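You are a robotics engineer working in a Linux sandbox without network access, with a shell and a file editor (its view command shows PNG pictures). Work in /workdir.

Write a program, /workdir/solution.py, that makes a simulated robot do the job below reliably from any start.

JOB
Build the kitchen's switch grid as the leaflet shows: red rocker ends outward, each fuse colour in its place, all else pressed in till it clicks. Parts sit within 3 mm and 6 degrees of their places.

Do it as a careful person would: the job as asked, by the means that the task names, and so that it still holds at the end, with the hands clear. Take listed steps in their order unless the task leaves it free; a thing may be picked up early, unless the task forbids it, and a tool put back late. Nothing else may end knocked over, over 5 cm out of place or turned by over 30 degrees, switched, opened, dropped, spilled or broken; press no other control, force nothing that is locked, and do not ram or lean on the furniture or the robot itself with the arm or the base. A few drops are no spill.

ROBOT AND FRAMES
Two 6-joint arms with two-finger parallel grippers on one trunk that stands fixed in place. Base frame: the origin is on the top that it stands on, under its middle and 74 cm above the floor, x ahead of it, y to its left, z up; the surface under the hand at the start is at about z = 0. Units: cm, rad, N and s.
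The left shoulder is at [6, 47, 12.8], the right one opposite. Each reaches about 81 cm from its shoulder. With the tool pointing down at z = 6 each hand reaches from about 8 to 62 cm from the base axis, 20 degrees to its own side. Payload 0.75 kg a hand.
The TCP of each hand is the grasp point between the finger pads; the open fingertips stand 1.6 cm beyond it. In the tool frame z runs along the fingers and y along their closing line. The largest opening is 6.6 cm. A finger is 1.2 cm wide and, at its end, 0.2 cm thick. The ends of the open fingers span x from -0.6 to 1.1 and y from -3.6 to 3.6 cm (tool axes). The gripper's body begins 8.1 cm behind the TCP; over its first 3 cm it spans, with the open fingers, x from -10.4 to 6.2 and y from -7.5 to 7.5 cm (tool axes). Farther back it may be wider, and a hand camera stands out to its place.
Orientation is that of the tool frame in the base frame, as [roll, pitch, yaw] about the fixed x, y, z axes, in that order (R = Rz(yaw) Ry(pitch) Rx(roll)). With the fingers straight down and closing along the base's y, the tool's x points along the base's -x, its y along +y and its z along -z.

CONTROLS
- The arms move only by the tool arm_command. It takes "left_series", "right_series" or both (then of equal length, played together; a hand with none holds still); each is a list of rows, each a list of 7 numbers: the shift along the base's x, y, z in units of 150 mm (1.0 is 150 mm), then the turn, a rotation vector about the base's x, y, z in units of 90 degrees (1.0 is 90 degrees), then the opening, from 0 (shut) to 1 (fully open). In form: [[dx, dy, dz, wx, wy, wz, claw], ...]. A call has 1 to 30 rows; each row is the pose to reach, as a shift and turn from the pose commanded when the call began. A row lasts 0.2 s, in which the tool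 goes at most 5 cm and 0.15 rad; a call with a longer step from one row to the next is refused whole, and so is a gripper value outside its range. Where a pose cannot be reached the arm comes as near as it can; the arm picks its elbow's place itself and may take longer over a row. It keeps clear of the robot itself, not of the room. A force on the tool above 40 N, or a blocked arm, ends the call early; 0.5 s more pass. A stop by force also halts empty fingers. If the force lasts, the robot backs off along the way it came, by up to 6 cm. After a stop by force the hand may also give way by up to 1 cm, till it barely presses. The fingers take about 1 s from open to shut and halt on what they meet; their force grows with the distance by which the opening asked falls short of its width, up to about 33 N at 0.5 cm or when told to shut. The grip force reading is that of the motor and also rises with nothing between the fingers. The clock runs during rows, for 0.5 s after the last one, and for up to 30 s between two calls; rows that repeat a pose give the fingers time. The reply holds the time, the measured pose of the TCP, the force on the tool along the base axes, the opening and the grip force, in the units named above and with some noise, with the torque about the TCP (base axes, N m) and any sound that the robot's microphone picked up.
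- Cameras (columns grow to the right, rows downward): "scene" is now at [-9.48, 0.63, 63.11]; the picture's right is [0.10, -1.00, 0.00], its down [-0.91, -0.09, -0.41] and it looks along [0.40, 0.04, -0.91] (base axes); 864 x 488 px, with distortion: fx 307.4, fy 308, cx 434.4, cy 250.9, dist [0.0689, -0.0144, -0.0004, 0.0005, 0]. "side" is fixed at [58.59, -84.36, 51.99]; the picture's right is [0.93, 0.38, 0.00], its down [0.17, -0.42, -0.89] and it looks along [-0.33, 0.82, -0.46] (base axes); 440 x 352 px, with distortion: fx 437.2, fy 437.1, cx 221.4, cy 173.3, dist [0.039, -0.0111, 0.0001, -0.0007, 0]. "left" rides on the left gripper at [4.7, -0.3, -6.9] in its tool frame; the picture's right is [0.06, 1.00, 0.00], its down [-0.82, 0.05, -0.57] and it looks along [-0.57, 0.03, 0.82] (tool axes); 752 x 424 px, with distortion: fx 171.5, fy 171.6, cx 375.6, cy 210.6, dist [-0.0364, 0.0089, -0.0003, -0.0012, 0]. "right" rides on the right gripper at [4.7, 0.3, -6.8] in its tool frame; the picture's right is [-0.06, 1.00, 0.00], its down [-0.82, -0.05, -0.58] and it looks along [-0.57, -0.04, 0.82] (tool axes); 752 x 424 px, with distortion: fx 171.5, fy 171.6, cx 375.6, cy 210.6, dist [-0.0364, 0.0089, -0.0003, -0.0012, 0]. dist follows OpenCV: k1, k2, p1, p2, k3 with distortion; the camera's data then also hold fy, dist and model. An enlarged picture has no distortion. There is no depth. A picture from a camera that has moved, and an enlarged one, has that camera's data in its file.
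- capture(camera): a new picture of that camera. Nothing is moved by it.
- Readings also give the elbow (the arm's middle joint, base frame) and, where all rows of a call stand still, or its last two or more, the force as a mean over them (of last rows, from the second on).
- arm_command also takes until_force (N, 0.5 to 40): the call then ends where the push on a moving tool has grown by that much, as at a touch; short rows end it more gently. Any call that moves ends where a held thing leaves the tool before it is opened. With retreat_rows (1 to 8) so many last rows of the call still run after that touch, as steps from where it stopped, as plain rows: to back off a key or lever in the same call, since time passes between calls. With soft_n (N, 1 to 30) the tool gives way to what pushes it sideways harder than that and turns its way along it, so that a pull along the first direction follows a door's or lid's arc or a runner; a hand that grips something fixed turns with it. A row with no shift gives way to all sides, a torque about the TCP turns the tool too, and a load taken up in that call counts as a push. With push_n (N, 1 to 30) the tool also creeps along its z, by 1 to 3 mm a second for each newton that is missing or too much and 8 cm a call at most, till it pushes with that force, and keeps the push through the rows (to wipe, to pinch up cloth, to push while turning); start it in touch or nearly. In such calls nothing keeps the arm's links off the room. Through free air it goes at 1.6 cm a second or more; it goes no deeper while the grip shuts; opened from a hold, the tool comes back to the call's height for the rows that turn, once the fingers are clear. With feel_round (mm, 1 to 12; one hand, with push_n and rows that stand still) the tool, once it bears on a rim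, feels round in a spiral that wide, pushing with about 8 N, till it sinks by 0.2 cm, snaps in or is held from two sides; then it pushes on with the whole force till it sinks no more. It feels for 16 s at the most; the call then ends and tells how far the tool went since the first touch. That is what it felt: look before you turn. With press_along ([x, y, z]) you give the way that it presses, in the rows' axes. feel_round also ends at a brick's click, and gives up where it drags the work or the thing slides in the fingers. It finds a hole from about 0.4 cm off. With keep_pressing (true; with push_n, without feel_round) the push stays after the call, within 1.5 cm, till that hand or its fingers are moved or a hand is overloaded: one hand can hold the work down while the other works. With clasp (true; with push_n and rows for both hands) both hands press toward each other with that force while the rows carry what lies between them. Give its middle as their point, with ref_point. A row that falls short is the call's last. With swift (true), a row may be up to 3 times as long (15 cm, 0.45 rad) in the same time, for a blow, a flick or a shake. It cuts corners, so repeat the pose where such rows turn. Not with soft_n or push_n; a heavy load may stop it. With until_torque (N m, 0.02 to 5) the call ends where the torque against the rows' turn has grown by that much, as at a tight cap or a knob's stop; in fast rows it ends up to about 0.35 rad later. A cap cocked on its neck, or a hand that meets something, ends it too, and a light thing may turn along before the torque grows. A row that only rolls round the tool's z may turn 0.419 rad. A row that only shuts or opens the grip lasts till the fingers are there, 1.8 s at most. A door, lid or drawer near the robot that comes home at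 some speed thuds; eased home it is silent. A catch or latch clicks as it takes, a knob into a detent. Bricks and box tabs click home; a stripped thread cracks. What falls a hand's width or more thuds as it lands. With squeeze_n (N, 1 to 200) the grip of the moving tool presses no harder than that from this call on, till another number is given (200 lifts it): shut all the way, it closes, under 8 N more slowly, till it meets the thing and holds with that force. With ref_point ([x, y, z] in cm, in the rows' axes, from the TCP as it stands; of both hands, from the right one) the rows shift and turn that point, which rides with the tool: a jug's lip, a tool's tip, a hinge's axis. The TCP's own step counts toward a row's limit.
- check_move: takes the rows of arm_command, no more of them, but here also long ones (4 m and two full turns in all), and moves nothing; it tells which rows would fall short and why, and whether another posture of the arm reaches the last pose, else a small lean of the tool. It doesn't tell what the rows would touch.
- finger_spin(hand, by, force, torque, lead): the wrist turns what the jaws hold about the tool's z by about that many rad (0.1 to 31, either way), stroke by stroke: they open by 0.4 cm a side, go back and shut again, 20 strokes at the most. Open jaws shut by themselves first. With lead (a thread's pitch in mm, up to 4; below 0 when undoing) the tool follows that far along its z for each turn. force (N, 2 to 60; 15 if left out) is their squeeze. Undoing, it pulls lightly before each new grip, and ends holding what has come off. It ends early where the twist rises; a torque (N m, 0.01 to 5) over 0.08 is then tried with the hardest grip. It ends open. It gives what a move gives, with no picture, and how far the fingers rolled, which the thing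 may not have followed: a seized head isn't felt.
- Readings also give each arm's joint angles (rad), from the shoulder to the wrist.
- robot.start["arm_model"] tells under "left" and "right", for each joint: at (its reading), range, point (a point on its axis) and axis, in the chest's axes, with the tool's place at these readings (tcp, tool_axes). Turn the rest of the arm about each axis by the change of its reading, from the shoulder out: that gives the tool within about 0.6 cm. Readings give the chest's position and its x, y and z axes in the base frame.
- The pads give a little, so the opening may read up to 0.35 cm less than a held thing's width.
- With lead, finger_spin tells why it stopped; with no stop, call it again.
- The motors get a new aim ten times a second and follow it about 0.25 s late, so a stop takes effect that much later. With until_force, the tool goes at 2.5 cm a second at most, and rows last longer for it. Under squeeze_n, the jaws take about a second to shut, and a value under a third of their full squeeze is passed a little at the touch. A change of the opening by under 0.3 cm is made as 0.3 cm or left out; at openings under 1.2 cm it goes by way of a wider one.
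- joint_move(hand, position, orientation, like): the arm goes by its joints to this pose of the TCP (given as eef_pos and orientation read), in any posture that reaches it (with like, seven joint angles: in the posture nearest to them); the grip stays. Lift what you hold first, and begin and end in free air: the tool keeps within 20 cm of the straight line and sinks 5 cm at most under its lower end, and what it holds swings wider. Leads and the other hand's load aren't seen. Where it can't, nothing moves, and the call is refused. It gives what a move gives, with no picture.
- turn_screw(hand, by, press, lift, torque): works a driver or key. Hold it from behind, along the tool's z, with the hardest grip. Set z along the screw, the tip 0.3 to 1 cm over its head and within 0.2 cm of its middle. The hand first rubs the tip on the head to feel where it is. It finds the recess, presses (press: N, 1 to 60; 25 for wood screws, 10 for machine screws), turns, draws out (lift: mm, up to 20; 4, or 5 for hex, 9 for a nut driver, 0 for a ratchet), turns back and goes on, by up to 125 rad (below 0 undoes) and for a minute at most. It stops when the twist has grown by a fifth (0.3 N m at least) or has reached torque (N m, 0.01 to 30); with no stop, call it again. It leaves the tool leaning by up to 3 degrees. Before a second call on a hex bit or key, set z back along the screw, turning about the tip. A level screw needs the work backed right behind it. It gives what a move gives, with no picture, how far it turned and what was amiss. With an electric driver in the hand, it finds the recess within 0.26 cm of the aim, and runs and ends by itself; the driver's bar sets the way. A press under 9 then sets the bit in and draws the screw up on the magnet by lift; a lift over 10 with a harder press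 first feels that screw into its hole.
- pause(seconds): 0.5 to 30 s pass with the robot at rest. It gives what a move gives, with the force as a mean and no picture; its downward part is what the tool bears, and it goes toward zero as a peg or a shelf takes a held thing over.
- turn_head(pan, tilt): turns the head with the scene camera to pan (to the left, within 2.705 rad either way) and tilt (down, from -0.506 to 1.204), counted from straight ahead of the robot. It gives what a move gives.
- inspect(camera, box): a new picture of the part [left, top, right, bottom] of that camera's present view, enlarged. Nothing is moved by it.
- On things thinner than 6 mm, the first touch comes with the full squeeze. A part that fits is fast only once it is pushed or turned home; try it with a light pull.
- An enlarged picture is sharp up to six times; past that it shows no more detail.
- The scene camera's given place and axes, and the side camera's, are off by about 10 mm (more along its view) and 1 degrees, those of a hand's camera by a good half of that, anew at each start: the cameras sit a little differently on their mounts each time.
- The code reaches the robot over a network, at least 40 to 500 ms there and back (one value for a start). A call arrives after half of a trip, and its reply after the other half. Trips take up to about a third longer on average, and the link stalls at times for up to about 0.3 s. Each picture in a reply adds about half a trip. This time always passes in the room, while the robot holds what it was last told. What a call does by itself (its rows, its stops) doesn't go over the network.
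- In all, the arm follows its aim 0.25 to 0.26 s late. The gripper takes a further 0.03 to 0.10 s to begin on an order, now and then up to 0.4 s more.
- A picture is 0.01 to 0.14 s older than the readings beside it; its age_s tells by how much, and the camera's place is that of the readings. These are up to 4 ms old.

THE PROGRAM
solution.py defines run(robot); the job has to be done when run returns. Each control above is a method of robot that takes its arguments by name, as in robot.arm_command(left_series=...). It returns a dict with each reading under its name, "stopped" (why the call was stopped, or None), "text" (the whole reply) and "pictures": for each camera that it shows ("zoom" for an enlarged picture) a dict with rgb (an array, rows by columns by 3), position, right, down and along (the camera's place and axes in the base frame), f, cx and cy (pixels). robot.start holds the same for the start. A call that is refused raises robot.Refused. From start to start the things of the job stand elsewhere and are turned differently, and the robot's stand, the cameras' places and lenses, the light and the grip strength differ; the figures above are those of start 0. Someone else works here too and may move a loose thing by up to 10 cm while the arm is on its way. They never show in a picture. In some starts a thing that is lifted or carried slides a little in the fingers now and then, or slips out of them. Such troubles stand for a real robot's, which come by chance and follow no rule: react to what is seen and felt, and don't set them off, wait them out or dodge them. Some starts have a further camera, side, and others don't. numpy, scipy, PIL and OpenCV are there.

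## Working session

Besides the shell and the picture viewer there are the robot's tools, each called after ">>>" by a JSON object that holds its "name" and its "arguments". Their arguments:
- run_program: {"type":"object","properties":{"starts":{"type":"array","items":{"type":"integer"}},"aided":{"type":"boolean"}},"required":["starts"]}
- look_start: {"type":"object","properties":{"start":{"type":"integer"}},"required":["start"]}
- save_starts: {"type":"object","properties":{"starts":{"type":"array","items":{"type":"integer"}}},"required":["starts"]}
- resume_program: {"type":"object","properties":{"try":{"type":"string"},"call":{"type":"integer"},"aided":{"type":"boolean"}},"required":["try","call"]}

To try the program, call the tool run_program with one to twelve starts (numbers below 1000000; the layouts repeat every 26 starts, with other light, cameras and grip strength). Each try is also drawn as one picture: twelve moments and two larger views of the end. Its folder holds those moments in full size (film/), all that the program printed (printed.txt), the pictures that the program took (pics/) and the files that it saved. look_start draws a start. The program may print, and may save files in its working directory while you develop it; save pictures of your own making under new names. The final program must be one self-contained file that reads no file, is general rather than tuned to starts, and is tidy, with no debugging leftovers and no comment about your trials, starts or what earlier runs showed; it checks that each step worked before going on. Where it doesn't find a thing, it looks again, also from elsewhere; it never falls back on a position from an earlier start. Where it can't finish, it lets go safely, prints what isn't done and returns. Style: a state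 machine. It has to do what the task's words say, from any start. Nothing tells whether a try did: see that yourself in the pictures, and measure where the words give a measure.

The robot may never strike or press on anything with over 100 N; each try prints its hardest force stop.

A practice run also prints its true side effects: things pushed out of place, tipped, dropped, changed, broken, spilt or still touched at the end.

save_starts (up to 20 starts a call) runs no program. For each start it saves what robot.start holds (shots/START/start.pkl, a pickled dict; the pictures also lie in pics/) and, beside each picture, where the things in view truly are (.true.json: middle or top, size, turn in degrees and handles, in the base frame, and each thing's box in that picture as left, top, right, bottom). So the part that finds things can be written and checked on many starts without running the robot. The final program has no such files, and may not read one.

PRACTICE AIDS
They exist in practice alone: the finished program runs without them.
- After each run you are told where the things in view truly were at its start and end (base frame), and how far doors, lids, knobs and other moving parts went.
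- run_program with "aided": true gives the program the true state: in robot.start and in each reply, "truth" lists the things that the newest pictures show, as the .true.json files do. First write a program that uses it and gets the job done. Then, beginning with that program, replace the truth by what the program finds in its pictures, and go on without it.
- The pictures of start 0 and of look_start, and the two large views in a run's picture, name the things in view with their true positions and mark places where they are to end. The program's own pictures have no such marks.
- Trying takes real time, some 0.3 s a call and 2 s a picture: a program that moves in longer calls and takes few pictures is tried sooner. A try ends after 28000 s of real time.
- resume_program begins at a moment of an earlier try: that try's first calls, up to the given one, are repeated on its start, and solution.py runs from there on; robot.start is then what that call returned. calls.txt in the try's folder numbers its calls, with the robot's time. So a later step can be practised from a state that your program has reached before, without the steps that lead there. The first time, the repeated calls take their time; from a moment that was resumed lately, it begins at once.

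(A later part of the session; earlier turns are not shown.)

```bash
cd /workdir && cat src/h_plan.py
```

```text
# ---------------------------------------------------------------- planning

DOWN = np.diag([-1.0, 1.0, -1.0])
HOVER = 2.8     # how far behind a grip the hand stops to look
OVERSHOOT = 0.12    # how much deeper than they are aimed the fingers tend to land
EASY = 3.0      # for a plan that costs less, no better one is sought


def pointing_down(x, y, z, yaw=0.0, slant=0.0):
    return pose((x, y, z), rot(EZ * yaw) @ rot(EY * slant) @ DOWN)


class Grip:
    """The pose of the finger tips in a part's frame; seats tells whether the part can be put in like this."""

    def __init__(self, T, width, room, cost, seats, rough=False):
        self.T, self.width, self.opening = T, width, round(min(width + room, 6.6), 2)
        self.cost, self.seats, self.rough = cost, seats, rough

    def changed(self, T, seats):
        return Grip(T, self.width, self.opening - self.width, 0, self.seats and seats)


def fan(middle, line, width, room, widest, cost=0.0, depths=()):
    """Grips about one closing line: the y axis turned by a rotation vector. Without depths the tips stay over the middle, and the grips can seat the part."""
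    grips = []
    for slant, flip in itertools.product(np.radians(np.arange(-widest, widest + 1, 7)), (0, np.pi)):
        R = rot(line) @ rot(EY * slant) @ DOWN @ rot(EZ * flip)
        if not depths:
            grips.append(Grip(pose(middle + R[:, 2] * (0.3, 0.3, 0) + EZ * 0.5 * abs(np.sin(slant)), R),
                              width, room, cost + 5 * slant ** 2 + 1.2 * abs(slant), True))
        grips += [Grip(pose(middle + depth * R[:, 2], R), width, room, cost + 2 * (depths[0] - depth), False) for depth in depths]
    return grips


@functools.lru_cache(maxsize=None)
def grips_for(kind):
    along, across, upright = 0 * EZ, EZ * np.pi / 2, EX * np.pi / 2
    if kind in ('switch', 'holder'):
        bezel, height = (3.4, 3.8) if kind == 'switch' else (2.55, 3.58)
        return (fan((0, 0, 0.56), along, bezel, min(1.3, 4.4 - bezel), 35) + fan((0, 0, 0.12), along, 4.6, 1.3, 140, 0, (0.75, 0.4))
                + fan((0, 0, 0.75), along, bezel, 1.2, 63, 0.6, (0.25,)) + fan((0, 0, 0.12), across, 2.5, 1.3, 140, 0.5, (0.75,))
                + fan((0, 0, height / 2 - 2.4), upright, height, 1.3, 182, 0.5, (0.6, 0.2)))
    if kind in FUSES:
        return (fan((0, 0, 0.25), along, 2.0, 1.2, 35) + fan((0, 0, 0.25), across, 1.4, 1.1, 21, 0.4)
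                + fan((0, 0, 0.5), along, 2.0, 1.2, 140, 0, (0.45, 0.3, 0.15)) + fan((0, 0, 0.5), across, 1.4, 1.2, 140, 0.3, (0.55, 0.3))
                + fan((0, 0, -0.8), upright, 3.6, 1.2, 182, 0.8, (0.35,)))
    if kind == 'grommet':
        lines = np.outer(np.arange(8) * np.pi / 8, EZ)
        return ([grip for line in lines for grip in fan((0, 0, 0.3), line, 2.6, 1.2, 14) + fan((0, 0, 0.45), line, 2.6, 1.2, 182, 0, (0.5, 0.25, 0.05))]
                + fan((0, 0, 0.15), upright, 1.5, 1.3, 182, 0.5, (0.5,)))
    if kind == 'frame':
        places = [((x, 0), along, 2.1) for x in COLUMNS]
        places += [((x, y), across, 3.3) for x in COLUMNS[1:3] for y in (-4.0, -2.2, 2.2, 4.0)]
        return [grip for place, line, width in places for grip in fan((*place, -0.72), line, width, 1.3, 28, 0.15 * np.hypot(*place))]
    places = [((x, 2.3), across, 3.36) for x in COLUMNS[1:3]] + [((x, 2.3), across, 2.08) for x in (-6.36, 6.36)]
    places += [((x, 6.13), along, 2.54) for x in COLUMNS]
    return [grip for place, line, width in places for grip in fan((*place, -0.4), line, width, 1.2, 28, 0.15 * np.hypot(*place))]


def pinches(part):
    """Rough grips from about above, good only for taking a part out of a tight place."""
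    corners, grips = apply(part.T, part.shape.corners), []
    lines = [np.arctan2(axis[1], axis[0]) for axis in part.T[:3, :3].T if abs(axis[2]) < 0.6]
    for line, askew, slant, roll, flip, depth in itertools.product(
            lines, (-0.25, 0, 0.25), (-0.6, -0.3, 0, 0.3, 0.6), (-0.25, 0, 0.25), (0, np.pi), (0.45, 0.1, -0.25)):
        R = rot(EZ * (line + askew - np.pi / 2)) @ rot(EY * slant) @ rot(EX * roll) @ DOWN @ rot(EZ * flip)
        span = (corners - part.middle) @ R[:, 1]
        T = pose(part.middle + R @ (0, (span.max() + span.min()) / 2, depth), R)
        cost = 3 * (abs(askew) + abs(roll) + 0.45 - depth) + abs(slant)
        grips.append(Grip(inv(part.T) @ T, round(np.ptp(span), 1), 0.8, cost, False, rough=True))
    return grips


@functools.lru_cache(maxsize=None)
def finger_points(opening):
    points = []
    for side, back in itertools.product((-1, 1), (0, 0.35, 0.7, 1.2, 1.8, 2.6, 3.8, 5.2, 6.6)):
        xs = np.linspace(-0.5 - 0.372 * back, 0.5 + 0.19 * back + 0.5 * (back > 6), 3)
        points += [(x, side * (opening / 2 + y), -back) for x in xs for y in (0.107 * back, min(0.17 + 0.473 * back, 2.9))]
    return np.array(points)


# Points on the gripper's rail, its two cameras and the wrist, in the tip frame.
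BODY = np.array([(x, y, -back) for x, backs, width in (
    (2.5, (9.2, 12.5), 7.7), (-2.5, (9.2, 12.5), 7.7), (4.9, (8.5,), 1), (6.0, (9.8,), 1), (-4.2, (9.8,), 2.4), (-7.3, (11.5,), 2.4),
    (-10.7, (10.6,), 2.4), (-11.6, (14.5,), 2.4), (4, (15, 18, 22), 3.5), (-4, (18, 22), 3.5))
    for back in backs for y in np.linspace(-width, width, 2 + int(width / 1.6))])
BARE = Relief([])


def headroom(relief, tips, points, margin):
    """For each tip pose: the least height of some points of the hand over what lies within a margin of them."""
    placed = points @ np.swapaxes(tips[..., :3, :3], -1, -2) + tips[..., None, :3, 3]
    return (placed[..., 2] - relief.at(placed, margin)).min(-1)


def sights(tips, distance):
    """The direction to the hand's camera from a point that lies this far ahead of the tips."""
    return tips[..., :3, :3] @ unit(np.array([4.35, 0, -8.5 - distance]))


def awkwardness(arm, relief, tips, opening, lift, daring=0.0):
    """A cost for each tip pose: infinite where the hand cannot be there or that much higher."""
    cost = np.full(len(tips), np.inf)
    k = np.flatnonzero(arm.can_reach(tips) & arm.can_reach(raised(tips, lift)) & (tips[:, 2, 2] < -0.42))
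    k = k[headroom(relief, tips[k], BODY, 1.5 - daring) > 0.9 - daring]
    k = k[headroom(relief, tips[k], finger_points(opening), 0.125 - daring / 4) > 0.02 - daring / 4]
    good = tips[k]
    cost[k] = (0.8 * (headroom(relief, good, finger_points(opening), 0.5) < 0)
               + 0.6 * np.clip(2.5 - headroom(relief, good, BODY, 2.0), 0, 2)
               + 0.4 * ~arm.can_reach(raised(good, lift), 0.08) + 0.3 * ~arm.can_reach(raised(good, lift), 0.2)
               + 0.03 * arm.calibration.rough_angles(good)[:, 5] ** 2 + 0.5 * (1 + good[:, 2, 2]) + np.abs(good[:, 2, 1]))
    return cost


class Plan:
    """An arm takes a part with a grip, and brings it to a seat or else sets it down; goal is the part's pose there."""

    def __init__(self, cost, arm, part, grip, goal, seat=None):
        self.cost, self.arm, self.part, self.grip, self.goal, self.seat = cost, arm, part, grip, goal, seat


def cheapest(plans):
    return min(filter(None, plans), key=lambda plan: plan.cost, default=None)


class Planner:
    """Finds the easiest way to get a part into a seat, or nearer to that; daring narrows the margins."""

    def __init__(self, world, arms, part, daring=0.0):
        self.world, self.arms, self.part, self.daring = world, arms, part, daring
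        self.relief = world.relief(part)
        self.seatings = sorted((way for arm in arms for way in self.ways_in(arm, grips_for(part.kind))), key=lambda plan: plan.cost)

    def burden(self, arm, tips, opening, lift):
        return awkwardness(arm, self.relief, tips, opening, lift, self.daring) + self.world.shunned(tips)

    def costs(self, arm, grips, T, picking):
        """The cost of each grip on the part at this pose, as it is taken there or let go."""
        cost = np.zeros(len(grips))
        for opening in {grip.opening for grip in grips}:
            k = [k for k, grip in enumerate(grips) if grip.opening == opening]
            tips = T @ np.array([grips[j].T for j in k])
            cost[k] = self.burden(arm, tips, opening if picking else grips[k[0]].width + 0.5, 4.0)
            if picking:
                hovers = backed(tips, HOVER)
                clear = (arm.can_reach(hovers, -0.03) & (headroom(self.relief, hovers, BODY, 1.0) > 0.5)
                         & (headroom(self.relief, hovers, finger_points(opening), 0.5 - self.daring / 2) > 0.3)
                         & (headroom(self.relief, backed(tips, HOVER / 2), finger_points(opening), 0) > 0))
                cost[k] += np.where(clear, 2.5 * np.maximum(STEEP + 0.1 - sights(tips, HOVER)[:, 2], 0), np.inf)
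        return cost

    def pickings(self, grips, hovering):
        """The cost of each pair of arm and grip that can take the part where it is."""
        costs = {(arm, grip): cost for arm in self.arms
                 for grip, cost in zip(grips, self.costs(arm, grips, self.part.T, True)) if cost < np.inf}
        for arm, grip in costs if hovering else ():
            costs[arm, grip] += 0 if arm is hovering and hovers_at(arm, self.part.T @ grip.T) else 1
        return costs

    def ways_in(self, arm, grips):
        grips, ways = [grip for grip in grips if grip.seats], []
        for seat in self.world.seats(False):
            short = seat.depth + 0.3 if seat.kind == 'plate' else 0.05
            for T in self.world.housing.T @ seat.poses if seat.kind == self.part.kind else ():
                costs = zip(grips, self.costs(arm, grips, raised(T, short), False))
                ways += [Plan(cost + grip.cost, arm, self.part, grip, T, seat) for grip, cost in costs if cost < np.inf]
        return ways

    def direct(self, pickings, seatings):
        due = self.world.open_seats()
        return cheapest(Plan(way.cost + pickings[way.arm, way.grip], way.arm, self.part, way.grip, way.goal, way.seat)
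                        for way in seatings if (way.arm, way.grip) in pickings and way.seat in due)

    def spots(self):
        """Level, roomy places on the table, with a cost for each."""
        points = np.array(list(itertools.product(np.arange(11, 46, 2.0), np.arange(-42, 43, 2.0), [0.0])))
        points[:, 2] = self.relief.at(points)
        room = 2.8 if family_of(self.part.kind) == 'module' else 2.0
        flat = (self.relief.at(points, room) - self.relief.at(points, -room) < 0.05) & (points[:, 2] < BOARD_TOP + 0.05)
        flat &= (self.relief.at(points, room + 1.0) < points[:, 2] + 1.3) & (Relief([], self.world.barred).at(points, 4) == 0)
        points = points[flat]
        crowded = sum(self.relief.at(points, room + more) > points[:, 2] + 1.3 for more in (3, 6))
        return points, 0.4 * crowded + 0.01 * np.linalg.norm(points - self.part.middle, axis=1)

    def stance(self, R):
        """The part's pose on a level top at the origin."""
        return pose((0, 0, -(self.part.shape.corners @ R[2]).min()), R)

    def strain(self, R, grips):
        """A cost for each grip on the part in a stance: infinite where the hand would meet the table."""
        tips = self.stance(R) @ np.array([grip.T for grip in grips]).reshape(-1, 4, 4)
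        fingers = [headroom(BARE, tip, finger_points(grip.opening), 0) for tip, grip in zip(tips, grips)]
        clear = (np.abs(tips[:, 2, 1]) < 0.4) & (headroom(BARE, tips, BODY, 0) > 0.95 - self.daring) & (np.array(fingers) > 0.05)
        return np.where(clear, 0.5 * (1 + tips[:, 2, 2]) + 2 * np.abs(tips[:, 2, 1]), np.inf)

    def setting_down(self, pickings, turns, penalty):
        """The easiest way to put the part elsewhere in one of some stances, such that the work can go on from there."""
        options = sorted(((grip.cost + grip.seats + cost + strain, k, arm, grip) for k, R in enumerate(turns)
                          for ((arm, grip), cost), strain in zip(pickings.items(), self.strain(R, [grip for _, grip in pickings]))
                          if strain < np.inf), key=lambda option: option[0])
        places, best = functools.lru_cache(lambda k: self.places(turns[k])), None
        for cost, k, arm, grip in options[:24]:
            if best is None or penalty + cost + places(k)[1].min(initial=np.inf) < best.cost:
                goals, later = places(k)
                total = penalty + cost + later + self.burden(arm, goals @ grip.T, grip.opening, 5.0)
                if total.min(initial=np.inf) < (np.inf if best is None else best.cost):
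                    best = Plan(total.min(), arm, self.part, grip, goals[total.argmin()])
        return best

    def places(self, R):
        """Poses of the part in a stance on the table, and the cost of going on from each."""
        points, spot_cost = self.spots()
        goals = poses(points[:, None], spin(2, np.arange(18) * np.pi / 9)).reshape(-1, 4, 4) @ self.stance(R)
        later = [cost + self.burden(arm, goals @ grip.T, grip.opening, 5.0) for cost, arm, grip in self.sequels(R)]
        cost = np.repeat(spot_cost, 18) + np.min(later, 0, initial=np.inf)
        return goals[cost < np.inf], cost[cost < np.inf]

    def sequels(self, R):
        """A few ways to take the part from a stance and seat it or turn it further up, as (cost, arm, grip)."""
        if R[2, 2] > 0.99:
            costs = {(way.arm, way.grip): way.cost for way in self.seatings[::-1]}
            return sorted(((cost, *pair) for pair, cost in costs.items()), key=lambda way: way[0])[:6]
        grips = grips_for(self.part.kind)
        costs = self.strain(R, grips) + np.min([self.strain(S, grips) for S in self.righted(R)[:2]], 0) + [grip.cost for grip in grips]
        return [(costs[k] + way.cost, arm, grips[k]) for way in self.seatings[:1] for k in np.argsort(costs)[:2] for arm in self.arms]

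    def righted(self, R):
        """The stances that come next on the way to standing upright."""
        spins = (0, 8, *range(1, 8), *range(9, 16)) if self.part.kind == 'grommet' else (0, 8)
        return [np.eye(3)] if R[2, 2] > -0.15 else [rot(EY * np.pi / 2) @ rot(EZ * k * np.pi / 8) for k in spins]

    def detour(self, pickings, plan):
        """Where that is easier than the plan, stands the part up, lays it on its side or only takes it out into the open."""
        T = self.part.T
        for turns, penalty in (([np.eye(3)], 2), (self.righted(T), 6), ([toppled(self.part.kind, T)], 9)):
            if not plan or plan.cost > penalty + 1:
                plan = cheapest([plan, self.setting_down(pickings, turns, penalty)])
        return plan

    def best(self, hovering=None):
        """hovering is the arm that is over the part already, if one is."""
        pickings = self.pickings(grips_for(self.part.kind), hovering)
        plan = self.direct(pickings, self.seatings)
        if self.part.kind in World.LARGE:
            return plan
        plan = self.detour(pickings, plan)
        if not plan or plan.cost > 13:
            pinchings = self.pickings(pinches(self.part), hovering)
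            plan = cheapest([plan, self.setting_down(pinchings, [toppled(self.part.kind, self.part.T)], 11)])
        return plan

    def onward(self, arm, grip):
        """The way on for the part, which the arm holds like this."""
        pickings = {(arm, grip): 0.0}
        plan = self.direct(pickings, self.ways_in(arm, [grip]))
        return plan if plan or self.part.kind in World.LARGE else self.detour(pickings, None)


def hovers_at(arm, goal):
    distance, angle = gap(arm.tip, backed(goal, HOVER))
    return distance < 1.6 and angle < 0.3


def easiest(arms, relief, point, distances, yaws, opening, views=()):
    """An arm and a pose of its tips that points at a point from about above, from the first distance that leaves room.

    The first yaws are liked best, and so are lines of sight that are free and unlike those of some views."""
    turns = np.array([rot(EZ * yaw) @ rot(EY * slant) @ DOWN for yaw in yaws for slant in (0, -0.2, 0.2, -0.4, 0.4, -0.6, 0.6)])
    for distance in distances:
        tips = backed(poses(point, turns), distance)
        lines = sights(tips, distance)
        along = point + lines[:, None] * np.arange(3.5, 10, 0.25)[:, None]
        liking = 2 * np.abs(tips[:, 2, 0]) + 8 * np.maximum(STEEP + 0.15 - lines[:, 2], 0) + 0.02 * np.arange(len(tips))
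        liking += 3 * (along[..., 2] < relief.at(along, 0.5)).any(1)
        liking += sum(15 * np.maximum(lines @ unit(view.T[:3, 3] - point) - 0.8, 0) for view in views)
        liking[headroom(relief, tips, finger_points(opening), 1.0) < 1.2] = np.inf
        costs = np.array([awkwardness(arm, relief, tips, opening, 2.0, 0.5) + liking for arm in arms])
        if costs.min() < np.inf:
            row, column = np.unravel_index(costs.argmin(), costs.shape)
            return arms[row], tips[column]
    return None, None


def hand_points(arm):
    """Points on the hand and on what it holds."""
    held = [] if arm.held is None else [apply(arm.held.T, arm.held.shape.edges[0][::5])]
    return np.vstack([finger_points(round(arm.width, 1))[::2], BODY, *held])


def beside(arm, relief, T):
    """A pose of the tips to one side of this one, from which the camera sees past a large thing in the hand."""
    shifts = [(*(T[:2, :2] @ rot(EZ * angle)[:2, 1] * 11), 0.6) for angle in (0, np.pi, 0.6, -0.6, np.pi + 0.6, np.pi - 0.6)]
    tips = poses(T[:3, 3] + shifts, T[:3, :3])
    free = 3 * (headroom(relief, tips, hand_points(arm), 2.5) > 1) + 3 * arm.can_reach(tips) + 0.5 * arm.can_reach(tips, 0.1)
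    return tips[np.argmax(free - 0.1 * np.linalg.norm(tips[:, :2, 3] - (T @ arm.held.T)[:2, 3], axis=1))]


def climb(arm, T, height):
    """Tip poses that lead up from a pose to a height: straight up, and aside only where the joints demand it."""
    if height < T[2, 3] + 0.3:
        return []
    steps = np.array([raised(T, rise) for rise in np.linspace(0.3, height - T[2, 3], 30)])
    straight = list(steps[np.logical_and.accumulate(arm.can_reach(steps, -0.04))][-1:])
    if straight and straight[0][2, 3] > height - 0.01:
        return straight
    outward = unit((T[:3, 3] - arm.chain.shoulder) * (1, 1, 0))
    options = poses(steps[-1, :3, 3] + np.outer(sorted(np.arange(-12, 12.1, 0.5), key=abs), outward), T[:3, :3])
    return straight + list(options[arm.can_reach(options, -0.03)][:1])


def way_to(arm, relief, goal):
    """Tip poses that lead from where the arm is to the goal, high enough over everything."""
    start, points = arm.tip, hand_points(arm)
    for margin, detour, height in itertools.product((1.5, 0.5), ([], [pointing_down(27, 22 * arm.side, 22)]), range(4, 23, 2)):
        up, down = [start, *climb(arm, start, height)], [goal, *climb(arm, goal, height)]
        q = arm.calibration.rough_angles(np.array([up[-1], *detour, down[-1]]))
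        tips = np.array([arm.calibration.tip(angles) for a, b in zip(q, q[1:]) for angles in np.linspace(a, b, 30)])
        if headroom(relief, tips, points, margin).min() > 1.7:
            return [*up[1:], *detour, *down[::-1]]
    return [*climb(arm, start, 16), *climb(arm, goal, 16)[::-1], goal]
```

```bash
cd /workdir && cat src/f_arm.py; cat dev/full.py dev/sum.py dev/head.txt dev/build.py; ls runs | tail -30
```

```text
# ---------------------------------------------------------------- one arm with its camera

SHORT = 'out of reach'


class Trouble(Exception):
    """A step did not work out."""


def camera_pose(picture):
    axes = np.array([picture['right'], picture['down'], picture['along']]).T
    return pose(picture['position'], Rotation.from_matrix(axes).as_matrix())


def enlarge(robot, camera, whole, direction, f):
    """An enlarged picture of about this focal length, centred on a direction in the camera's axes."""
    size = np.array(whole['rgb'].shape[1::-1])
    half = size / 2 * min(whole['f'] / f, 1)
    middle = np.clip(whole['f'] * direction[:2] / max(direction[2], 0.1) + (whole['cx'], whole['cy']), half, size - half)
    return robot.inspect(camera=camera, box=[int(v) for v in (*(middle - half), *(middle + half))])['pictures']['zoom']


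class Calibration:
    """A Kalman filter from joint readings to the true pose of the finger tips.

    It holds the joints' offsets, their yield under the hand's weight, their play, and nudges of base and tip."""

    TIP = pose((0.35, 0, 1.6))
    SPREAD = np.array([[0.02, 0.015, 0.015, 0.04, 0.04, 0.04], [1e-4, 0.006, 0.006, 0.012, 0.012, 1e-4],
                       [0.002, 0.002, 0.002, 0.004, 0.004, 0.004], [1.5, 1.5, 0.2, 0.003, 0.003, 0.003],
                       [0.25, 0.1, 0.15, 0.012, 0.012, 0.012]])
    NOISE = np.array([0.02, 0.02, 0.02, 0.0015, 0.0015, 0.0015])

    def __init__(self, chain):
        self.chain = chain
        self.values = np.zeros((5, 6))
        self.covariance = np.diag(self.SPREAD.ravel() ** 2)

    def offsets(self, q):
        return self.values[0] + self.values[1] * self.chain.levers(q) + self.values[2]

    def tip(self, q):
        return nudged(np.eye(4), self.values[3]) @ self.chain.tool(q + self.offsets(q)) @ nudged(self.TIP, self.values[4])

    def rough_angles(self, tips):
        tools = inv(nudged(np.eye(4), self.values[3])) @ tips @ inv(nudged(self.TIP, self.values[4]))
        return self.chain.angles(tools) - self.values[0]

    def angles(self, tip):
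        q = self.rough_angles(tip)
        return q + self.values[0] - self.offsets(q)

    def travelled(self, angle):
        """What was learnt about the play fades as the joints turn."""
        kept = np.ones((5, 6))
        kept[2] = np.exp(-0.05 - angle / 0.6)
        self.values *= kept
        kept = kept.ravel()
        self.covariance = self.covariance * np.outer(kept, kept) + np.diag((1 - kept ** 2) * self.SPREAD.ravel() ** 2)
        self.covariance[[18, 19], [18, 19]] += angle * 0.015 ** 2

    def slopes(self, q, point):
        tip = self.tip(q)
        J = self.chain.jacobian(q + self.offsets(q), point - self.values[3, :3])
        base, hand = (np.block([[R, np.cross(R.T, point - origin).T], [np.zeros((3, 3)), R]])
                      for R, origin in ((np.eye(3), self.values[3, :3]), (tip[:3, :3], tip[:3, 3])))
        return np.hstack([J, J * self.chain.levers(q), J, base, hand])

    def doubt(self, q, point):
        H = self.slopes(q, point)
        return H @ self.covariance @ H.T

    def learn(self, q, mount, seen, information):
        """Takes in where a picture shows the camera to be."""
        information = information - information @ np.linalg.solve(information + np.diag(self.NOISE ** -2), information)
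        start = self.values.copy()
        for _ in range(2):
            H = self.slopes(q, seen[:3, 3])
            gain = self.covariance @ H.T @ np.linalg.solve(information @ H @ self.covariance @ H.T + np.eye(6), information)
            miss = offset(seen, self.tip(q) @ mount) + H @ (self.values - start).ravel()
            self.values = start + (gain @ miss).reshape(5, 6)
        self.covariance = self.covariance - gain @ H @ self.covariance
        self.covariance = (self.covariance + self.covariance.T) / 2


class Arm:
    """Moves the finger tips to poses in the world, allowing for the sag, friction and softness of the joints."""

    SAG = np.array([0, -0.007, -0.002, 0, -0.002, 0])
    SAG_BY_LEVER = np.array([0, 0.007, 0.0045, 0.016, 0.026, 0])
    FRICTION = np.array([0.005, 0.0088, 0.0078, 0.0026, 0.002, 0.0045])
    STIFFNESS = np.array([6500, 18500, 19000, 5000, 4500, 900])    # N cm per rad
    FULL_OPENING = 6.68
    FAST, CALM, SLOW = (8.0, 0.28), (3.0, 0.09), (0.8, 0.04)       # cm and rad a row

    def __init__(self, robot, hand):
        self.robot, self.hand, self.side = robot, hand, 1 if hand == 'left' else -1
        self.chain = Chain(robot.start['arm_model'][hand], np.array(robot.start['chest position']))
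        self.calibration = Calibration(self.chain)
        self.read(robot.start)
        self.whole = robot.start['pictures'][hand]
        self.lens = inv(self.chain.tool(self.q)) @ camera_pose(self.whole)
        self.mount = inv(Calibration.TIP) @ self.lens
        self.cast = colour_cast(self.whole['rgb'])
        self.claw, self.held, self.clicked = 1.0, None, False
        self.forget_aim()

    @property
    def tip(self):
        return self.calibration.tip(self.q)

    def read(self, reply):
        R = Rotation.from_euler('xyz', reply[self.hand + '_orientation']).as_matrix()
        self.q = self.chain.angles(pose(reply[self.hand + '_eef_pos'], R))
        self.width, self.force = reply[self.hand + '_grip_width'], np.array(reply[self.hand + '_ft_force'])

    def sag(self, q):
        return self.SAG + self.SAG_BY_LEVER * self.chain.levers(q)

    def yielding(self, q, force):
        return self.chain.jacobian(q, apply(self.chain.tool(q), Calibration.TIP[:3, 3]))[:3].T @ force / self.STIFFNESS

    def forget_aim(self):
        """The commanded pose is not reported, so it is estimated: here anew, and after each free move better."""
        self.aim = self.q + self.sag(self.q) + self.yielding(self.q, -self.force)
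        self.aim_variance = np.full(6, 0.02 ** 2)

    def observe_aim(self, before):
        step = self.q - before
        lag = self.aim - self.q - self.sag(self.q)
        moved = np.abs(step) > 0.004
        miss = lag - np.where(moved, self.FRICTION * np.sign(step), np.clip(lag, -1.2 * self.FRICTION, 1.2 * self.FRICTION))
        self.aim_variance += (0.002 * min(np.abs(step).max(), 1.5)) ** 2 + 1e-7
        gain = np.where(moved | (miss != 0), self.aim_variance / (self.aim_variance + 0.003 ** 2), 0)
        self.aim = self.aim - gain * miss
        self.aim_variance *= 1 - gain

    def can_reach(self, tips, margin=0.0):
        """Which tip poses keep the joints off their limits, the elbow bent, the wrist out of line and the arm off the mast."""
        q = self.calibration.rough_angles(tips)
        inside = (q > self.chain.limits[:, 0] + 0.08 + margin) & (q < self.chain.limits[:, 1] - 0.08 - margin)
        wrist, mast = (point - self.chain.shoulder[:2] for point in (backed(tips, self.chain.hand + 1.6)[..., :2, 3], MAST.middle[:2]))
        nearest = wrist * np.clip(wrist @ mast / (wrist * wrist).sum(-1), 0, 1)[..., None]
        clear = np.linalg.norm(nearest - mast, axis=-1) > 12 + 20 * margin
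        return inside.all(-1) & (q[..., 2] > 0.25 + 2 * margin) & (q[..., 4] > 0.35 + margin) & (np.abs(q[..., 5]) < 2.9 - margin) & clear

    def stretch(self, a, b, pace):
        """Tool poses, one a row, from one set of joint angles to another; on a short way the tool keeps to a straight line."""
        start, end = self.chain.tool(a), self.chain.tool(b)
        distance, angle = gap(start, end)
        for count in itertools.count(max(1, int(distance / pace[0]), int(np.abs(b - a).max() / 0.3))):
            shares = np.arange(count + 1) / count
            shares = shares * shares * (3 - 2 * shares) if pace == self.FAST else shares
            if distance < 22 and angle < (0.1 if pace == self.FAST else 0.5):
                way = [nudged(start, share * offset(end, start)) for share in shares]
            else:
                way = [self.chain.tool(a + share * (b - a)) for share in shares]
            if (np.array([gap(u, v) for u, v in zip(way, way[1:])]) < 1.45 * np.array(pace)).all():
                return way[1:]

    def move(self, *steps, pace=CALM, force=None, touching=False, hold=0):
        """Goes through steps, each a pose of the tips or an opening in cm; force is the push meant at the poses."""
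        rows, aim, q, before = [], self.aim, self.q, self.q
        for step in steps:
            if np.ndim(step):
                goal = self.calibration.angles(step)
                target = goal + self.sag(goal) + self.FRICTION * np.tanh((goal - q) / 0.003)
                target += 0 if force is None else self.yielding(goal, force)
                target = np.where((np.abs(goal - q) < 0.0015) & (np.abs(target - aim) < self.FRICTION), aim, target)
                rows += [(T, self.claw) for T in self.stretch(aim, target, pace)]
                aim, q = target, goal
            else:
                self.claw = min(step / self.FULL_OPENING, 1.0)
                rows.append((self.chain.tool(aim), self.claw))
        rows += rows[-1:] * (hold + (pace == self.FAST))
        try:
            self.play(rows, pace == self.FAST)
        finally:
            self.calibration.travelled(np.abs(self.q - before).max())
        if force is None and not touching:
            self.observe_aim(before)

    def correct(self, goal):
        """Goes to a pose again after friction has left the tips off it."""
        self.aim_variance += 0.004 ** 2
        self.move(goal)

    def settle(self, goal, tolerance):
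        self.move(goal)
        for _ in range(2):
            if gap(self.tip, goal)[0] > tolerance:
                self.correct(goal)

    def command(self, series, **options):
        """Plays rows, listens for a part that clicks in or pops out, and tells what hindered the move, if anything."""
        reply = self.robot.arm_command(**{self.hand + '_series': series}, **options)
        self.read(reply)
        sounds = str(reply.get('heard'))
        self.clicked = (self.clicked or 'snap' in sounds or 'click' in sounds) and 'pop' not in sounds
        if options.get('feel_round') or any(word in reply['text'] for word in ('heard', 'short', 'stopped')): print('   TEXT', ' | '.join(l for l in reply['text'].split('\n') if not l.startswith(('left', 'right', 'chest', 'head', 'time')))[:300])  # dev
        return reply['stopped'] or (SHORT if SHORT in reply['text'] else None)

    def play(self, rows, swift):
        while rows:
            start = self.chain.tool(self.aim)
            steps = [offset(T, start) for T, _ in rows[:30]]
            count = next((k for k, step in enumerate(steps) if np.linalg.norm(step[3:]) > 3.05), len(steps))
            count = next((k for k in range(1, count) if np.linalg.norm(steps[k][3:] - steps[k - 1][3:]) > 1), count)
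            hindrance = self.command([[*(step[:3] / 15).tolist(), *(step[3:] / (np.pi / 2)).tolist(), float(claw)]
                                    for step, (_, claw) in zip(steps[:count], rows)], swift=swift)
            self.aim, rows = self.chain.angles(rows[count - 1][0]), rows[count:]
            if hindrance and (hindrance != SHORT or gap(self.chain.tool(self.q), self.chain.tool(self.aim))[0] > 2.0):
                self.forget_aim()
                raise Trouble(f'the {self.hand} arm was hindered: {hindrance}')
            if hindrance:
                self.aim_variance += 0.02 ** 2

    def feel_round(self, reach_mm, push):
        """Rubs what is held round on a rim till it sinks in."""
        self.command([[0, 0, 0, 0, 0, 0, float(self.claw)]] * 2, feel_round=reach_mm, push_n=push, press_along=[0, 0, -1])
        self.forget_aim()

    def look(self, point=(0, 0, 3), zoom=2.0):
        """A view from the hand's camera, centred on a point in the tip frame."""
        picture = enlarge(self.robot, self.hand, self.whole, apply(inv(self.mount), point), zoom * self.whole['f'])
        self.q = self.chain.angles(camera_pose(picture) @ inv(self.lens))
        if self.cast is None:
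            self.cast = colour_cast(picture['rgb'])
        view = View(picture, self.tip @ self.mount, np.ones(3) if self.cast is None else self.cast)
        view.q = self.q
        return view

    def in_view(self):
        """The fingers and what they hold, as (shape, pose) pairs in the camera's frame."""
        placed = [(fingers_shape(round(self.width, 2)), np.eye(4)), *([self.held] if self.held else [])]
        return [(shape, inv(self.mount) @ T) for shape, T in placed]

    def find_fingers(self, views):
        """Measures how the camera sits on the hand, from the outline of the open fingers near their ends."""
        shape, spread = Shape(fingers_shape(round(self.width, 2)).solids, 0.06), (3, 3, 3, 0.01, 0.01, 0.012)
        shape.edges = [column[shape.edges[0][:, 2] > -3.6] for column in shape.edges]
        shifts = itertools.product(np.linspace(-1.6, 1.6, 4), np.linspace(-1.8, 1.8, 5), np.linspace(-2, 2, 5))
        starts, found = [pose(shift) for shift in shifts], []
        for view in views:
            view.T = self.mount
        for view in views:
            T = max((Fit([view], [(shape, T)], T, (), (20, 12, 6, 3), spread, 200) for T in starts), key=lambda fit: fit.support).T
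            found.append([Fit([other], [(shape, T)], T, (), (3, 2, 2), spread) for other in views])
            if np.mean([fit.support for fit in found[-1]]) > 0.55:
                break
        fits = max(found, key=lambda fits: sum(fit.support for fit in fits))
        step = np.median([offset(fit.T, np.eye(4)) for fit in fits], axis=0)
        print('fingers', self.hand, step.round(3), [round(float(np.mean([f.support for f in fs])), 2) for fs in found], np.ptp([f.T[:3, 3] for f in fits], axis=0).round(2))  # dev
        if np.mean([fit.support for fit in fits]) < 0.35:
            raise Trouble(f'the {self.hand} camera does not show its fingers')
        self.mount = inv(nudged(np.eye(4), step)) @ self.mount
import sys; sys.path.insert(0,'/workdir/dev')
from lib import *
def run(robot):
    robot=DEV['robot']=Logged(robot); dev_run(robot,tmax=1200)
# one line per state sequence + troubles
import sys,re
for run in sys.argv[1:]:
    L=open(f'/workdir/runs/{run}/printed.txt').read().split('\n'); print('==',run); line=''
    for i,l in enumerate(L):
        m=re.match(r'\[(\d+) (\d+)s cpu\d+\] (\w+)',l)
        if m:
            s=m[3]
            if s=='choose': print(line); line=f'{m[1]} {m[2]}s'
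            else: line+=' '+dict(approach='A',grasp='G',line_up='L',insert='I',push_home='P',set_down='D',recover='REC').get(s,s)
        elif l.startswith('  PLAN'): w=l.split(); line+='('+w[1][0]+' '+w[2]+' t'+re.search(r'tilt (\d+)',l)[1]+' '+re.search(r'(w\S+) slant (\S+) -> (\S+)',l).expand(r'\1 \2>\3')+')'
        elif l.startswith('    peck') and ' 0.5 ' in l[:14]: line+='.'
        elif l.startswith('    felt'): line+='f'
        elif 'heard: snap' in l: line+='*'
        elif l.startswith('TROUBLE'): line+=' <'+L[i-1][:60]+'>'
        elif l.startswith('    width'):
            w=l.split()
            if not -0.4<float(w[1])-float(w[3])<0.3: line+='w'+w[1]
    print(line)
"""Builds the switch grid: grommets, frame, switches, fuse holders, fuse carriers and cover plate, in this order.

Everything is found by fitting its shape to pictures. A planner picks arm and grip, and stands a part up on the
table first where it cannot be put in as it lies. The state machine is the class Job, at the end of the file."""

# concatenates src/*.py without the dev lines
import glob,sys
text=''.join(open(f).read() for f in sorted(glob.glob('/workdir/src/*.py')))
text='\n'.join(l for l in text.split('\n') if not l.endswith('# dev'))
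head=open('/workdir/dev/head.txt').read()
open(sys.argv[1] if len(sys.argv)>1 else '/workdir/solution.py','w').write(head+text)
015_start2
015_start3
016_start57
016_start63
016_start67
016_start68
017_start52
017_start53
017_start55
017_start56
017_start59
017_start61
017_start62
017_start65
018_start66
018_start69
018_start70
018_start71
019_start72
019_start73
019_start74
019_start75
019_start76
019_start77
019_start78
019_start79
019_start84
019_start85
019_start88
019_start92
```

```bash
cd /workdir && python dev/sum.py 019_start72 019_start73 019_start74 019_start75 019_start76 019_start77 | cut -c1-260
```

```text
== 019_start72
 begin calibrate
31 60s A(l grommet t0 w2.6 0>0) G L I... P*
52 87s A(l grommet t125 w2.6 -18>36)(l grommet t47 w2.6 -16>42) G D
63 105s A(l grommet t0 w2.6 0>0) A(l grommet t49 w2.6 -36>14) G L I. P*
79 127s A(l frame t0 w2.1 0>0) G L I. P*
95 147s A(l switch t86 w4.6 -37>49) G D
105 163s A(l switch t0 w3.4 0>0) G L I.. P*
121 186s A(l switch t86 w4.6 -37>49) G D
131 202s A(l switch t0 w3.4 0>0) G L I. P*
147 224s A(l switch t86 w4.6 -2>-2) G D
157 239s A(l switch t86 w4.6 -37>49) G D
167 255s A(l switch t0 w3.4 0>0) G L I. P*
185 280s A(l switch t95 w4.6 19>1) G D
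195 295s A(l switch t86 w4.6 -37>49) G D
206 313s A(l switch t0 w3.4 0>0) G L I.. P*
222 335s A(r holder t0 w2.5 0>0) G L I... L I. P*
253 374s A(r holder t57 w2.5 -36>21) G L I. P*
268 396s A(r holder t86 w4.6 -37>49) G D replan(r holder t86 w4.6 -41>44) D
281 416s A(l holder t0 w2.5 0>0) G L I. P*
295 438s A(r holder t86 w4.6 -30>56) G D
307 456s A(l holder t0 w2.5 0>0) G L I. P*
320 477s A(r brown t0 w2.0 6>7) G L I.. P check_seat
337 498s A(r brown t86 w2.0 -30>56) G D
347 518s A(l brown t0 w2.0 0>0) G L I... P check_seat
365 543s A(r red t85 w1.4 -36>49) G D
378 567s A(l red t0 w2.0 0>0) G L I.. P check_seat
394 590s A(r black t86 w3.6 -4>-4) G D
406 611s A(r black t85 w2.0 -36>49) G D
416 628s A(r black t0 w2.0 0>0) G L I.. P check_seat
431 647s A(r plate t0 w3.4 0>0) G L lay_plate check_seat press*
459 686s
== 019_start73
 begin calibrate
31 49s A(l grommet t0 w2.6 7>7) G L I. P*
48 68s A(l grommet t179 w2.6 12>12) G D
60 82s A(l grommet t180 w2.6 -39>49) G D
70 98s A(r grommet t90 w2.6 48>-42) look_closer A(r grommet t90 w2.6 48>-42) G D
83 120s A(r grommet t0 w2.6 7>7) G L I.. P*
100 139s A(l frame t0 w2.1 7>7) G L I. P L I. P*
133 172s A(l switch t86 w4.6 -23>63) G D
143 185s A(l switch t0 w3.4 0>0) G L I. P*
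157 202s A(l switch t115 w4.6 10>-14)(l switch t114 w4.6 9>-14) G D
167 216s A(l switch t90 w4.6 -41>49) G D
179 232s A(l switch t0 w3.4 0>0) G L I... P*
200 256s A(l switch t86 w4.6 -11>-12) G D
210 268s A(l switch t85 w4.6 -36>49) G D
221 283s A(l switch t0 w3.4 7>7) G L I. P*
235 301s A(l switch t98 w3.8 -8>15) G D
245 312s A(l switch t86 w4.6 -37>49) G D
255 326s A(l switch t0 w3.4 7>7) G L I. P*
269 343s A(r holder t86 w2.5 -30>56) G D replan(r holder t86 w2.5 -30>56) D replan(r holder t86 w2.5 -30>56) D
286 365s A(r holder t0 w2.5 0>0) G L I.. P*
302 382s A(r holder t97 w4.6 -43>56) G D
313 400s A(r holder t0 w2.5 0>0) G L I.. P*
330 417s A(r holder t86 w4.6 -2>-1) G D
340 429s A(r holder t85 w4.6 -36>49) G D
350 441s A(r holder t0 w2.5 0>0) G L I. P*
366 458s A(r holder t112 w5.1 14>30) Gw4.15 D replan(r holder t112 w5.1 -13>27) D replan(r holder t112 w5.1 -13>27) D
382 476s A(l holder t90 w4.6 -34>56)(l holder t86 w4.6 -37>49) G D
396 497s A(r holder t0 w2.5 7>7) G L I.. P*
415 520s A(r brown t85 w2.0 -36>49) G D
426 537s A(r brown t0 w2.0 0>0) G L I. P check_seat
439 551s A(r red t86 w2.0 -23>63) G D
451 568s A(r red t0 w2.0 0>0) G L I. P check_seat
466 584s A(r black t85 w2.0 -5>-5) G D
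476 598s A(r black t85 w2.0 -36>49) G D
489 614s A(r black t0 w2.0 0>0) G L I.. P check_seat
504 630s A(r brown t85 w3.8 0>0) G D
514 643s A(r brown t85 w1.4 -36>49) G D
524 656s A(r brown t0 w2.0 0>0) G L I. P check_seat
539 672s A(r plate t0 w3.4 6>7) G L lay_plate check_seat
559 694s look_closer A(r plate t0 w3.4 14>14) G
568 705s look_closer A(r plate t0 w3.4 -21>-21) G L lay_platef check_seat press*
598 756s
== 019_start74
 begin calibrate
31 58s A(l grommet t0 w2.6 0>0) G L I. P*
46 78s A(l grommet t21 w2.6 -15>7) G L I... P*
63 101s A(l frame t0 w2.1 0>0) G L I. P*
79 121s A(l switch t86 w3.4 -30>56) Gw3.92
86 132s A(l switch t86 w3.4 -23>63) Gw3.92
92 142s A(l switch t86 w3.4 -23>63) look_closer A(l switch t86 w4.6 -23>63) G D
106 166s A(l switch t0 w3.4 0>0) G L I. P*
120 187s A(l switch t86 w4.6 -4>-5) G D
130 202s A(l switch t85 w4.6 -29>56) G D
143 222s A(l switch t0 w3.4 0>0) G L I. P*
157 243s A(l switch t86 w4.6 -4>-5) G D
167 258s A(l switch t85 w4.6 -36>49) G D
178 276s A(l switch t0 w3.4 0>0) G L I... L replan(l switch t0 w3.4 14>14) L I. P*
211 318s A(l switch t87 w4.6 3>5) look_closer A(l switch t86 w3.4 -23>63) Gw3.92
223 337s A(l switch t86 w4.6 4>5) look_closer A(l switch t86 w4.6 4>5) G D
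238 360s A(l switch t85 w4.6 -29>56) G D
248 375s A(l switch t0 w3.4 0>0) G L I... L I.. P*
281 415s A(r holder t1 w2.5 1>0) G L I. P*
297 438s A(r holder t56 w2.5 -35>21) G L I. P*
310 459s A(r holder t86 w4.6 -44>42) G D
321 479s A(l holder t0 w2.5 0>0) G L I.. P*
338 503s A(r holder t102 w4.6 18>-7) G D
349 519s A(r holder t90 w4.6 -34>56) G D
361 539s A(l holder t0 w2.5 0>0) G L I. P*
375 559s A(r brown t0 w2.0 -6>-7) G L I. P check_seat
389 578s A(r black t0 w2.0 0>0) G L I. P check_seat
403 598s A(r brown t0 w1.4 -20>-21) G L I. P check_seat
419 620s A(r red t85 w1.4 19>19) G D
429 637s A(r red t85 w1.4 -36>49) G D
439 652s A(l red t0 w2.0 0>0) G L I. P check_seat
453 673s A(r plate t0 w2.1 0>0) G L lay_plate check_seat press*
481 709s
== 019_start75
 begin calibrate
31 54s A(l grommet t0 w2.6 0>0) G L I. P*
44 71s A(l grommet t179 w2.6 -39>49) G D
54 86s A(l grommet t90 w2.6 48>-42) look_closer A(l grommet t90 w2.6 48>-42) G D
68 105s A(l grommet t0 w2.6 0>0) G L I. P*
81 120s A(l frame t0 w2.1 0>0) G L I. P*
97 135s A(l switch t86 w4.6 -37>49) G D
108 150s A(l switch t0 w3.4 0>0) G L I. P*
122 167s A(l switch t86 w4.6 -23>63) G D
132 180s A(l switch t0 w3.4 0>0) G L I. P*
145 196s A(l switch t86 w4.6 -30>56) G D
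155 209s A(l switch t0 w3.4 0>0) G L I.. P*
173 229s A(l switch t86 w4.6 -30>56) G D
183 242s A(l switch t0 w3.4 0>0) G L I. P*
197 259s A(l holder t0 w2.5 6>7) G L I. P*
213 275s A(r holder t86 w4.6 -37>49) G D
225 292s A(l holder t0 w2.5 0>0) look_closer <look_closer: the holder is not where it was> REC
245 309s A(l holder t0 w2.5 0>0) G L I. P*
258 330s A(r holder t109 w4.6 13>-7) G D
269 344s A(r holder t90 w4.6 -34>56) G D
282 362s A(l holder t0 w2.5 0>0) G L I.. P*
298 380s A(l holder t90 w4.6 6>2) G D
310 393s A(l holder t86 w4.6 -36>49) G D
322 410s A(l holder t0 w2.5 0>0) G L I.. P*
337 425s A(l black t0 w2.0 7>7) G L I.. P check_seat
353 440s A(r brown t0 w2.0 13>14) G L I. P check_seat
367 456s A(r brown t0 w2.0 -20>-21) G L I. P check_seat
380 472s A(r red t86 w2.0 -37>49) G D
392 492s A(l red t0 w2.0 0>0) G L I. P check_seat
407 509s A(r plate t0 w2.1 7>7) G L lay_plate check_seat press*
435 537s
== 019_start76
 begin calibrate
31 51s A(l grommet t0 w2.6 0>0) G L I.. P*
47 70s A(l grommet t179 w2.6 -32>56) A(l grommet t0 w2.6 0>0) G L I... L I. P*
73 101s A(l frame t0 w2.1 0>0) G L I. P*
89 117s A(l switch t67 w3.4 20>-49) G D
99 129s A(l switch t0 w3.4 0>0) G L I. P*
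112 143s A(l switch t86 w3.4 -23>63) Gw3.89
118 150s A(l switch t86 w3.4 -23>63) look_closer A(l switch t86 w3.4 -23>63) G D
132 168s A(l switch t0 w3.4 0>0) G L I. P*
146 185s A(l switch t85 w3.8 -20>-20) G D
156 197s A(l switch t86 w4.6 -37>49) G D
166 210s A(l switch t0 w3.4 0>0) G L I. P*
179 226s A(l switch t73 w3.8 -16>-22) G D
189 237s A(l switch t86 w4.6 -37>49) G D
199 250s A(l switch t0 w3.4 0>0) G L I. P*
214 268s A(r holder t0 w2.5 -13>-14) G L I. P*
230 286s A(l holder t0 w2.5 13>14) G L I. P*
244 305s A(r holder t0 w2.5 21>21) G L I. P*
261 325s A(r holder t0 w2.5 -27>-27) G L I. P*
279 346s A(r red t86 w2.0 -37>49) G D
291 366s A(l red t0 w2.0 0>0) G L I. P check_seat
305 382s A(r brown t86 w2.0 4>5) G D
317 398s A(r brown t85 w2.0 -29>56) G D replan(r brown t85 w2.0 -29>56) D replan(r brown t85 w2.0 -29>56) D
331 414s A(l brown t0 w2.0 0>0) G L I.. P check_seat
347 433s A(r black t86 w2.0 11>11) G D
358 448s A(r black t86 w2.0 -37>49) G D
368 460s A(l black t0 w2.0 0>0) G L I. P check_seat
385 479s A(r brown t85 w1.9 0>0) G D
396 493s A(r brown t86 w2.0 -37>49) G D replan(r brown t86 w2.0 -37>49) D replan(r brown t86 w2.0 -37>49) D
410 508s A(l brown t0 w2.0 0>0) G L I... P check_seat
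428 528s A(r plate t0 w2.1 20>21) G L lay_plate check_seat
451 549s look_closer A(l plate t0 w3.4 0>0) G L lay_platef check_seat press*
481 598s
== 019_start77
 begin calibrate
31 59s A(l grommet t0 w2.6 7>7) G L I.. P*
47 80s A(r grommet t62 w2.6 31>-35) A(r grommet t41 w2.6 32>-14) A(l grommet t61 w2.6 -5>56) G D
63 112s A(r grommet t0 w2.6 0>0) G L I. P*
76 130s A(l frame t0 w3.3 6>7) G L I. P L <line_up: the housing is not where it was> REC replan(l frame t0 w3.3 7>7) L replan(l frame t0 w3.3 6>6) D
112 174s A(l frame t0 w3.3 7>7)(l frame t0 w3.3 6>7) G L I. P check_seat press*
139 204s A(l switch t86 w3.4 -37>49) G D
149 218s A(r switch t0 w3.4 0>0) G L I... L replan(r switch t0 w3.4 21>21) L replan(r switch t0 w3.4 21>21) D
176 252s A(r switch t0 w3.4 0>0)(r switch t0 w3.4 7>7) G L I. P*
195 273s A(l switch t86 w4.6 -23>63) G
202 285s A(l switch t104 w3.4 -44>63)(l switch t103 w3.4 -43>63) Gw3.91
209 296s A(l switch t103 w4.6 -20>0) look_closer A(l switch t103 w4.6 17>14) G D
225 320s A(l switch t90 w4.6 48>-42) look_closer A(l switch t86 w4.6 -23>63) G D replan(l switch t86 w4.6 -23>63) D
241 344s A(r switch t0 w3.4 0>0) look_closer <look_closer: the switch is not where it was> REC
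261 365s A(r switch t0 w3.4 -7>-7) G L I. P*
280 402s A(l switch t86 w4.6 -23>63) G
287 413s A(l switch t91 w4.6 0>5) look_closer A(l switch t90 w4.6 0>5) G D
301 435s A(l switch t85 w4.6 -43>42) G D
312 453s A(r switch t0 w3.4 0>0) G L I. P*
331 477s A(l switch t92 w4.6 22>-5) G D
344 496s A(l switch t86 w4.6 -37>49) G D
356 515s A(r switch t0 w3.4 0>0) G L I. P*
374 538s A(r holder t0 w2.5 0>0) G L I.. P*
389 556s A(r holder t0 w2.5 0>0) G L I.. P*
405 575s A(r holder t86 w4.6 -23>63) G D
416 593s A(r holder t0 w2.5 0>0) G L I.. P*
431 612s A(r holder t110 w4.6 10>28) G D
441 626s A(l holder t90 w4.6 -34>56) G D
453 646s A(l holder t0 w2.5 0>0) G L I. P*
467 663s A(r brown t0 w2.0 0>0) G L I. P check_seat
483 683s A(r brown t0 w1.4 -14>-14)(r brown t9 w1.4 -12>-21) G L I... P check_seat
500 704s A(r black t86 w2.0 -18>-19) G D
510 717s A(r black t85 w2.0 -36>49) G D
521 734s A(r black t0 w2.0 0>0) G L I. P check_seat
536 751s A(r red t85 w2.0 19>19) G D
546 764s A(r red t85 w2.0 -29>56) G D
556 778s A(r red t0 w2.0 0>0) G L I.. P check_seat
571 797s A(r plate t0 w3.4 0>0) G L lay_plate check_seat press*
595 828s
```

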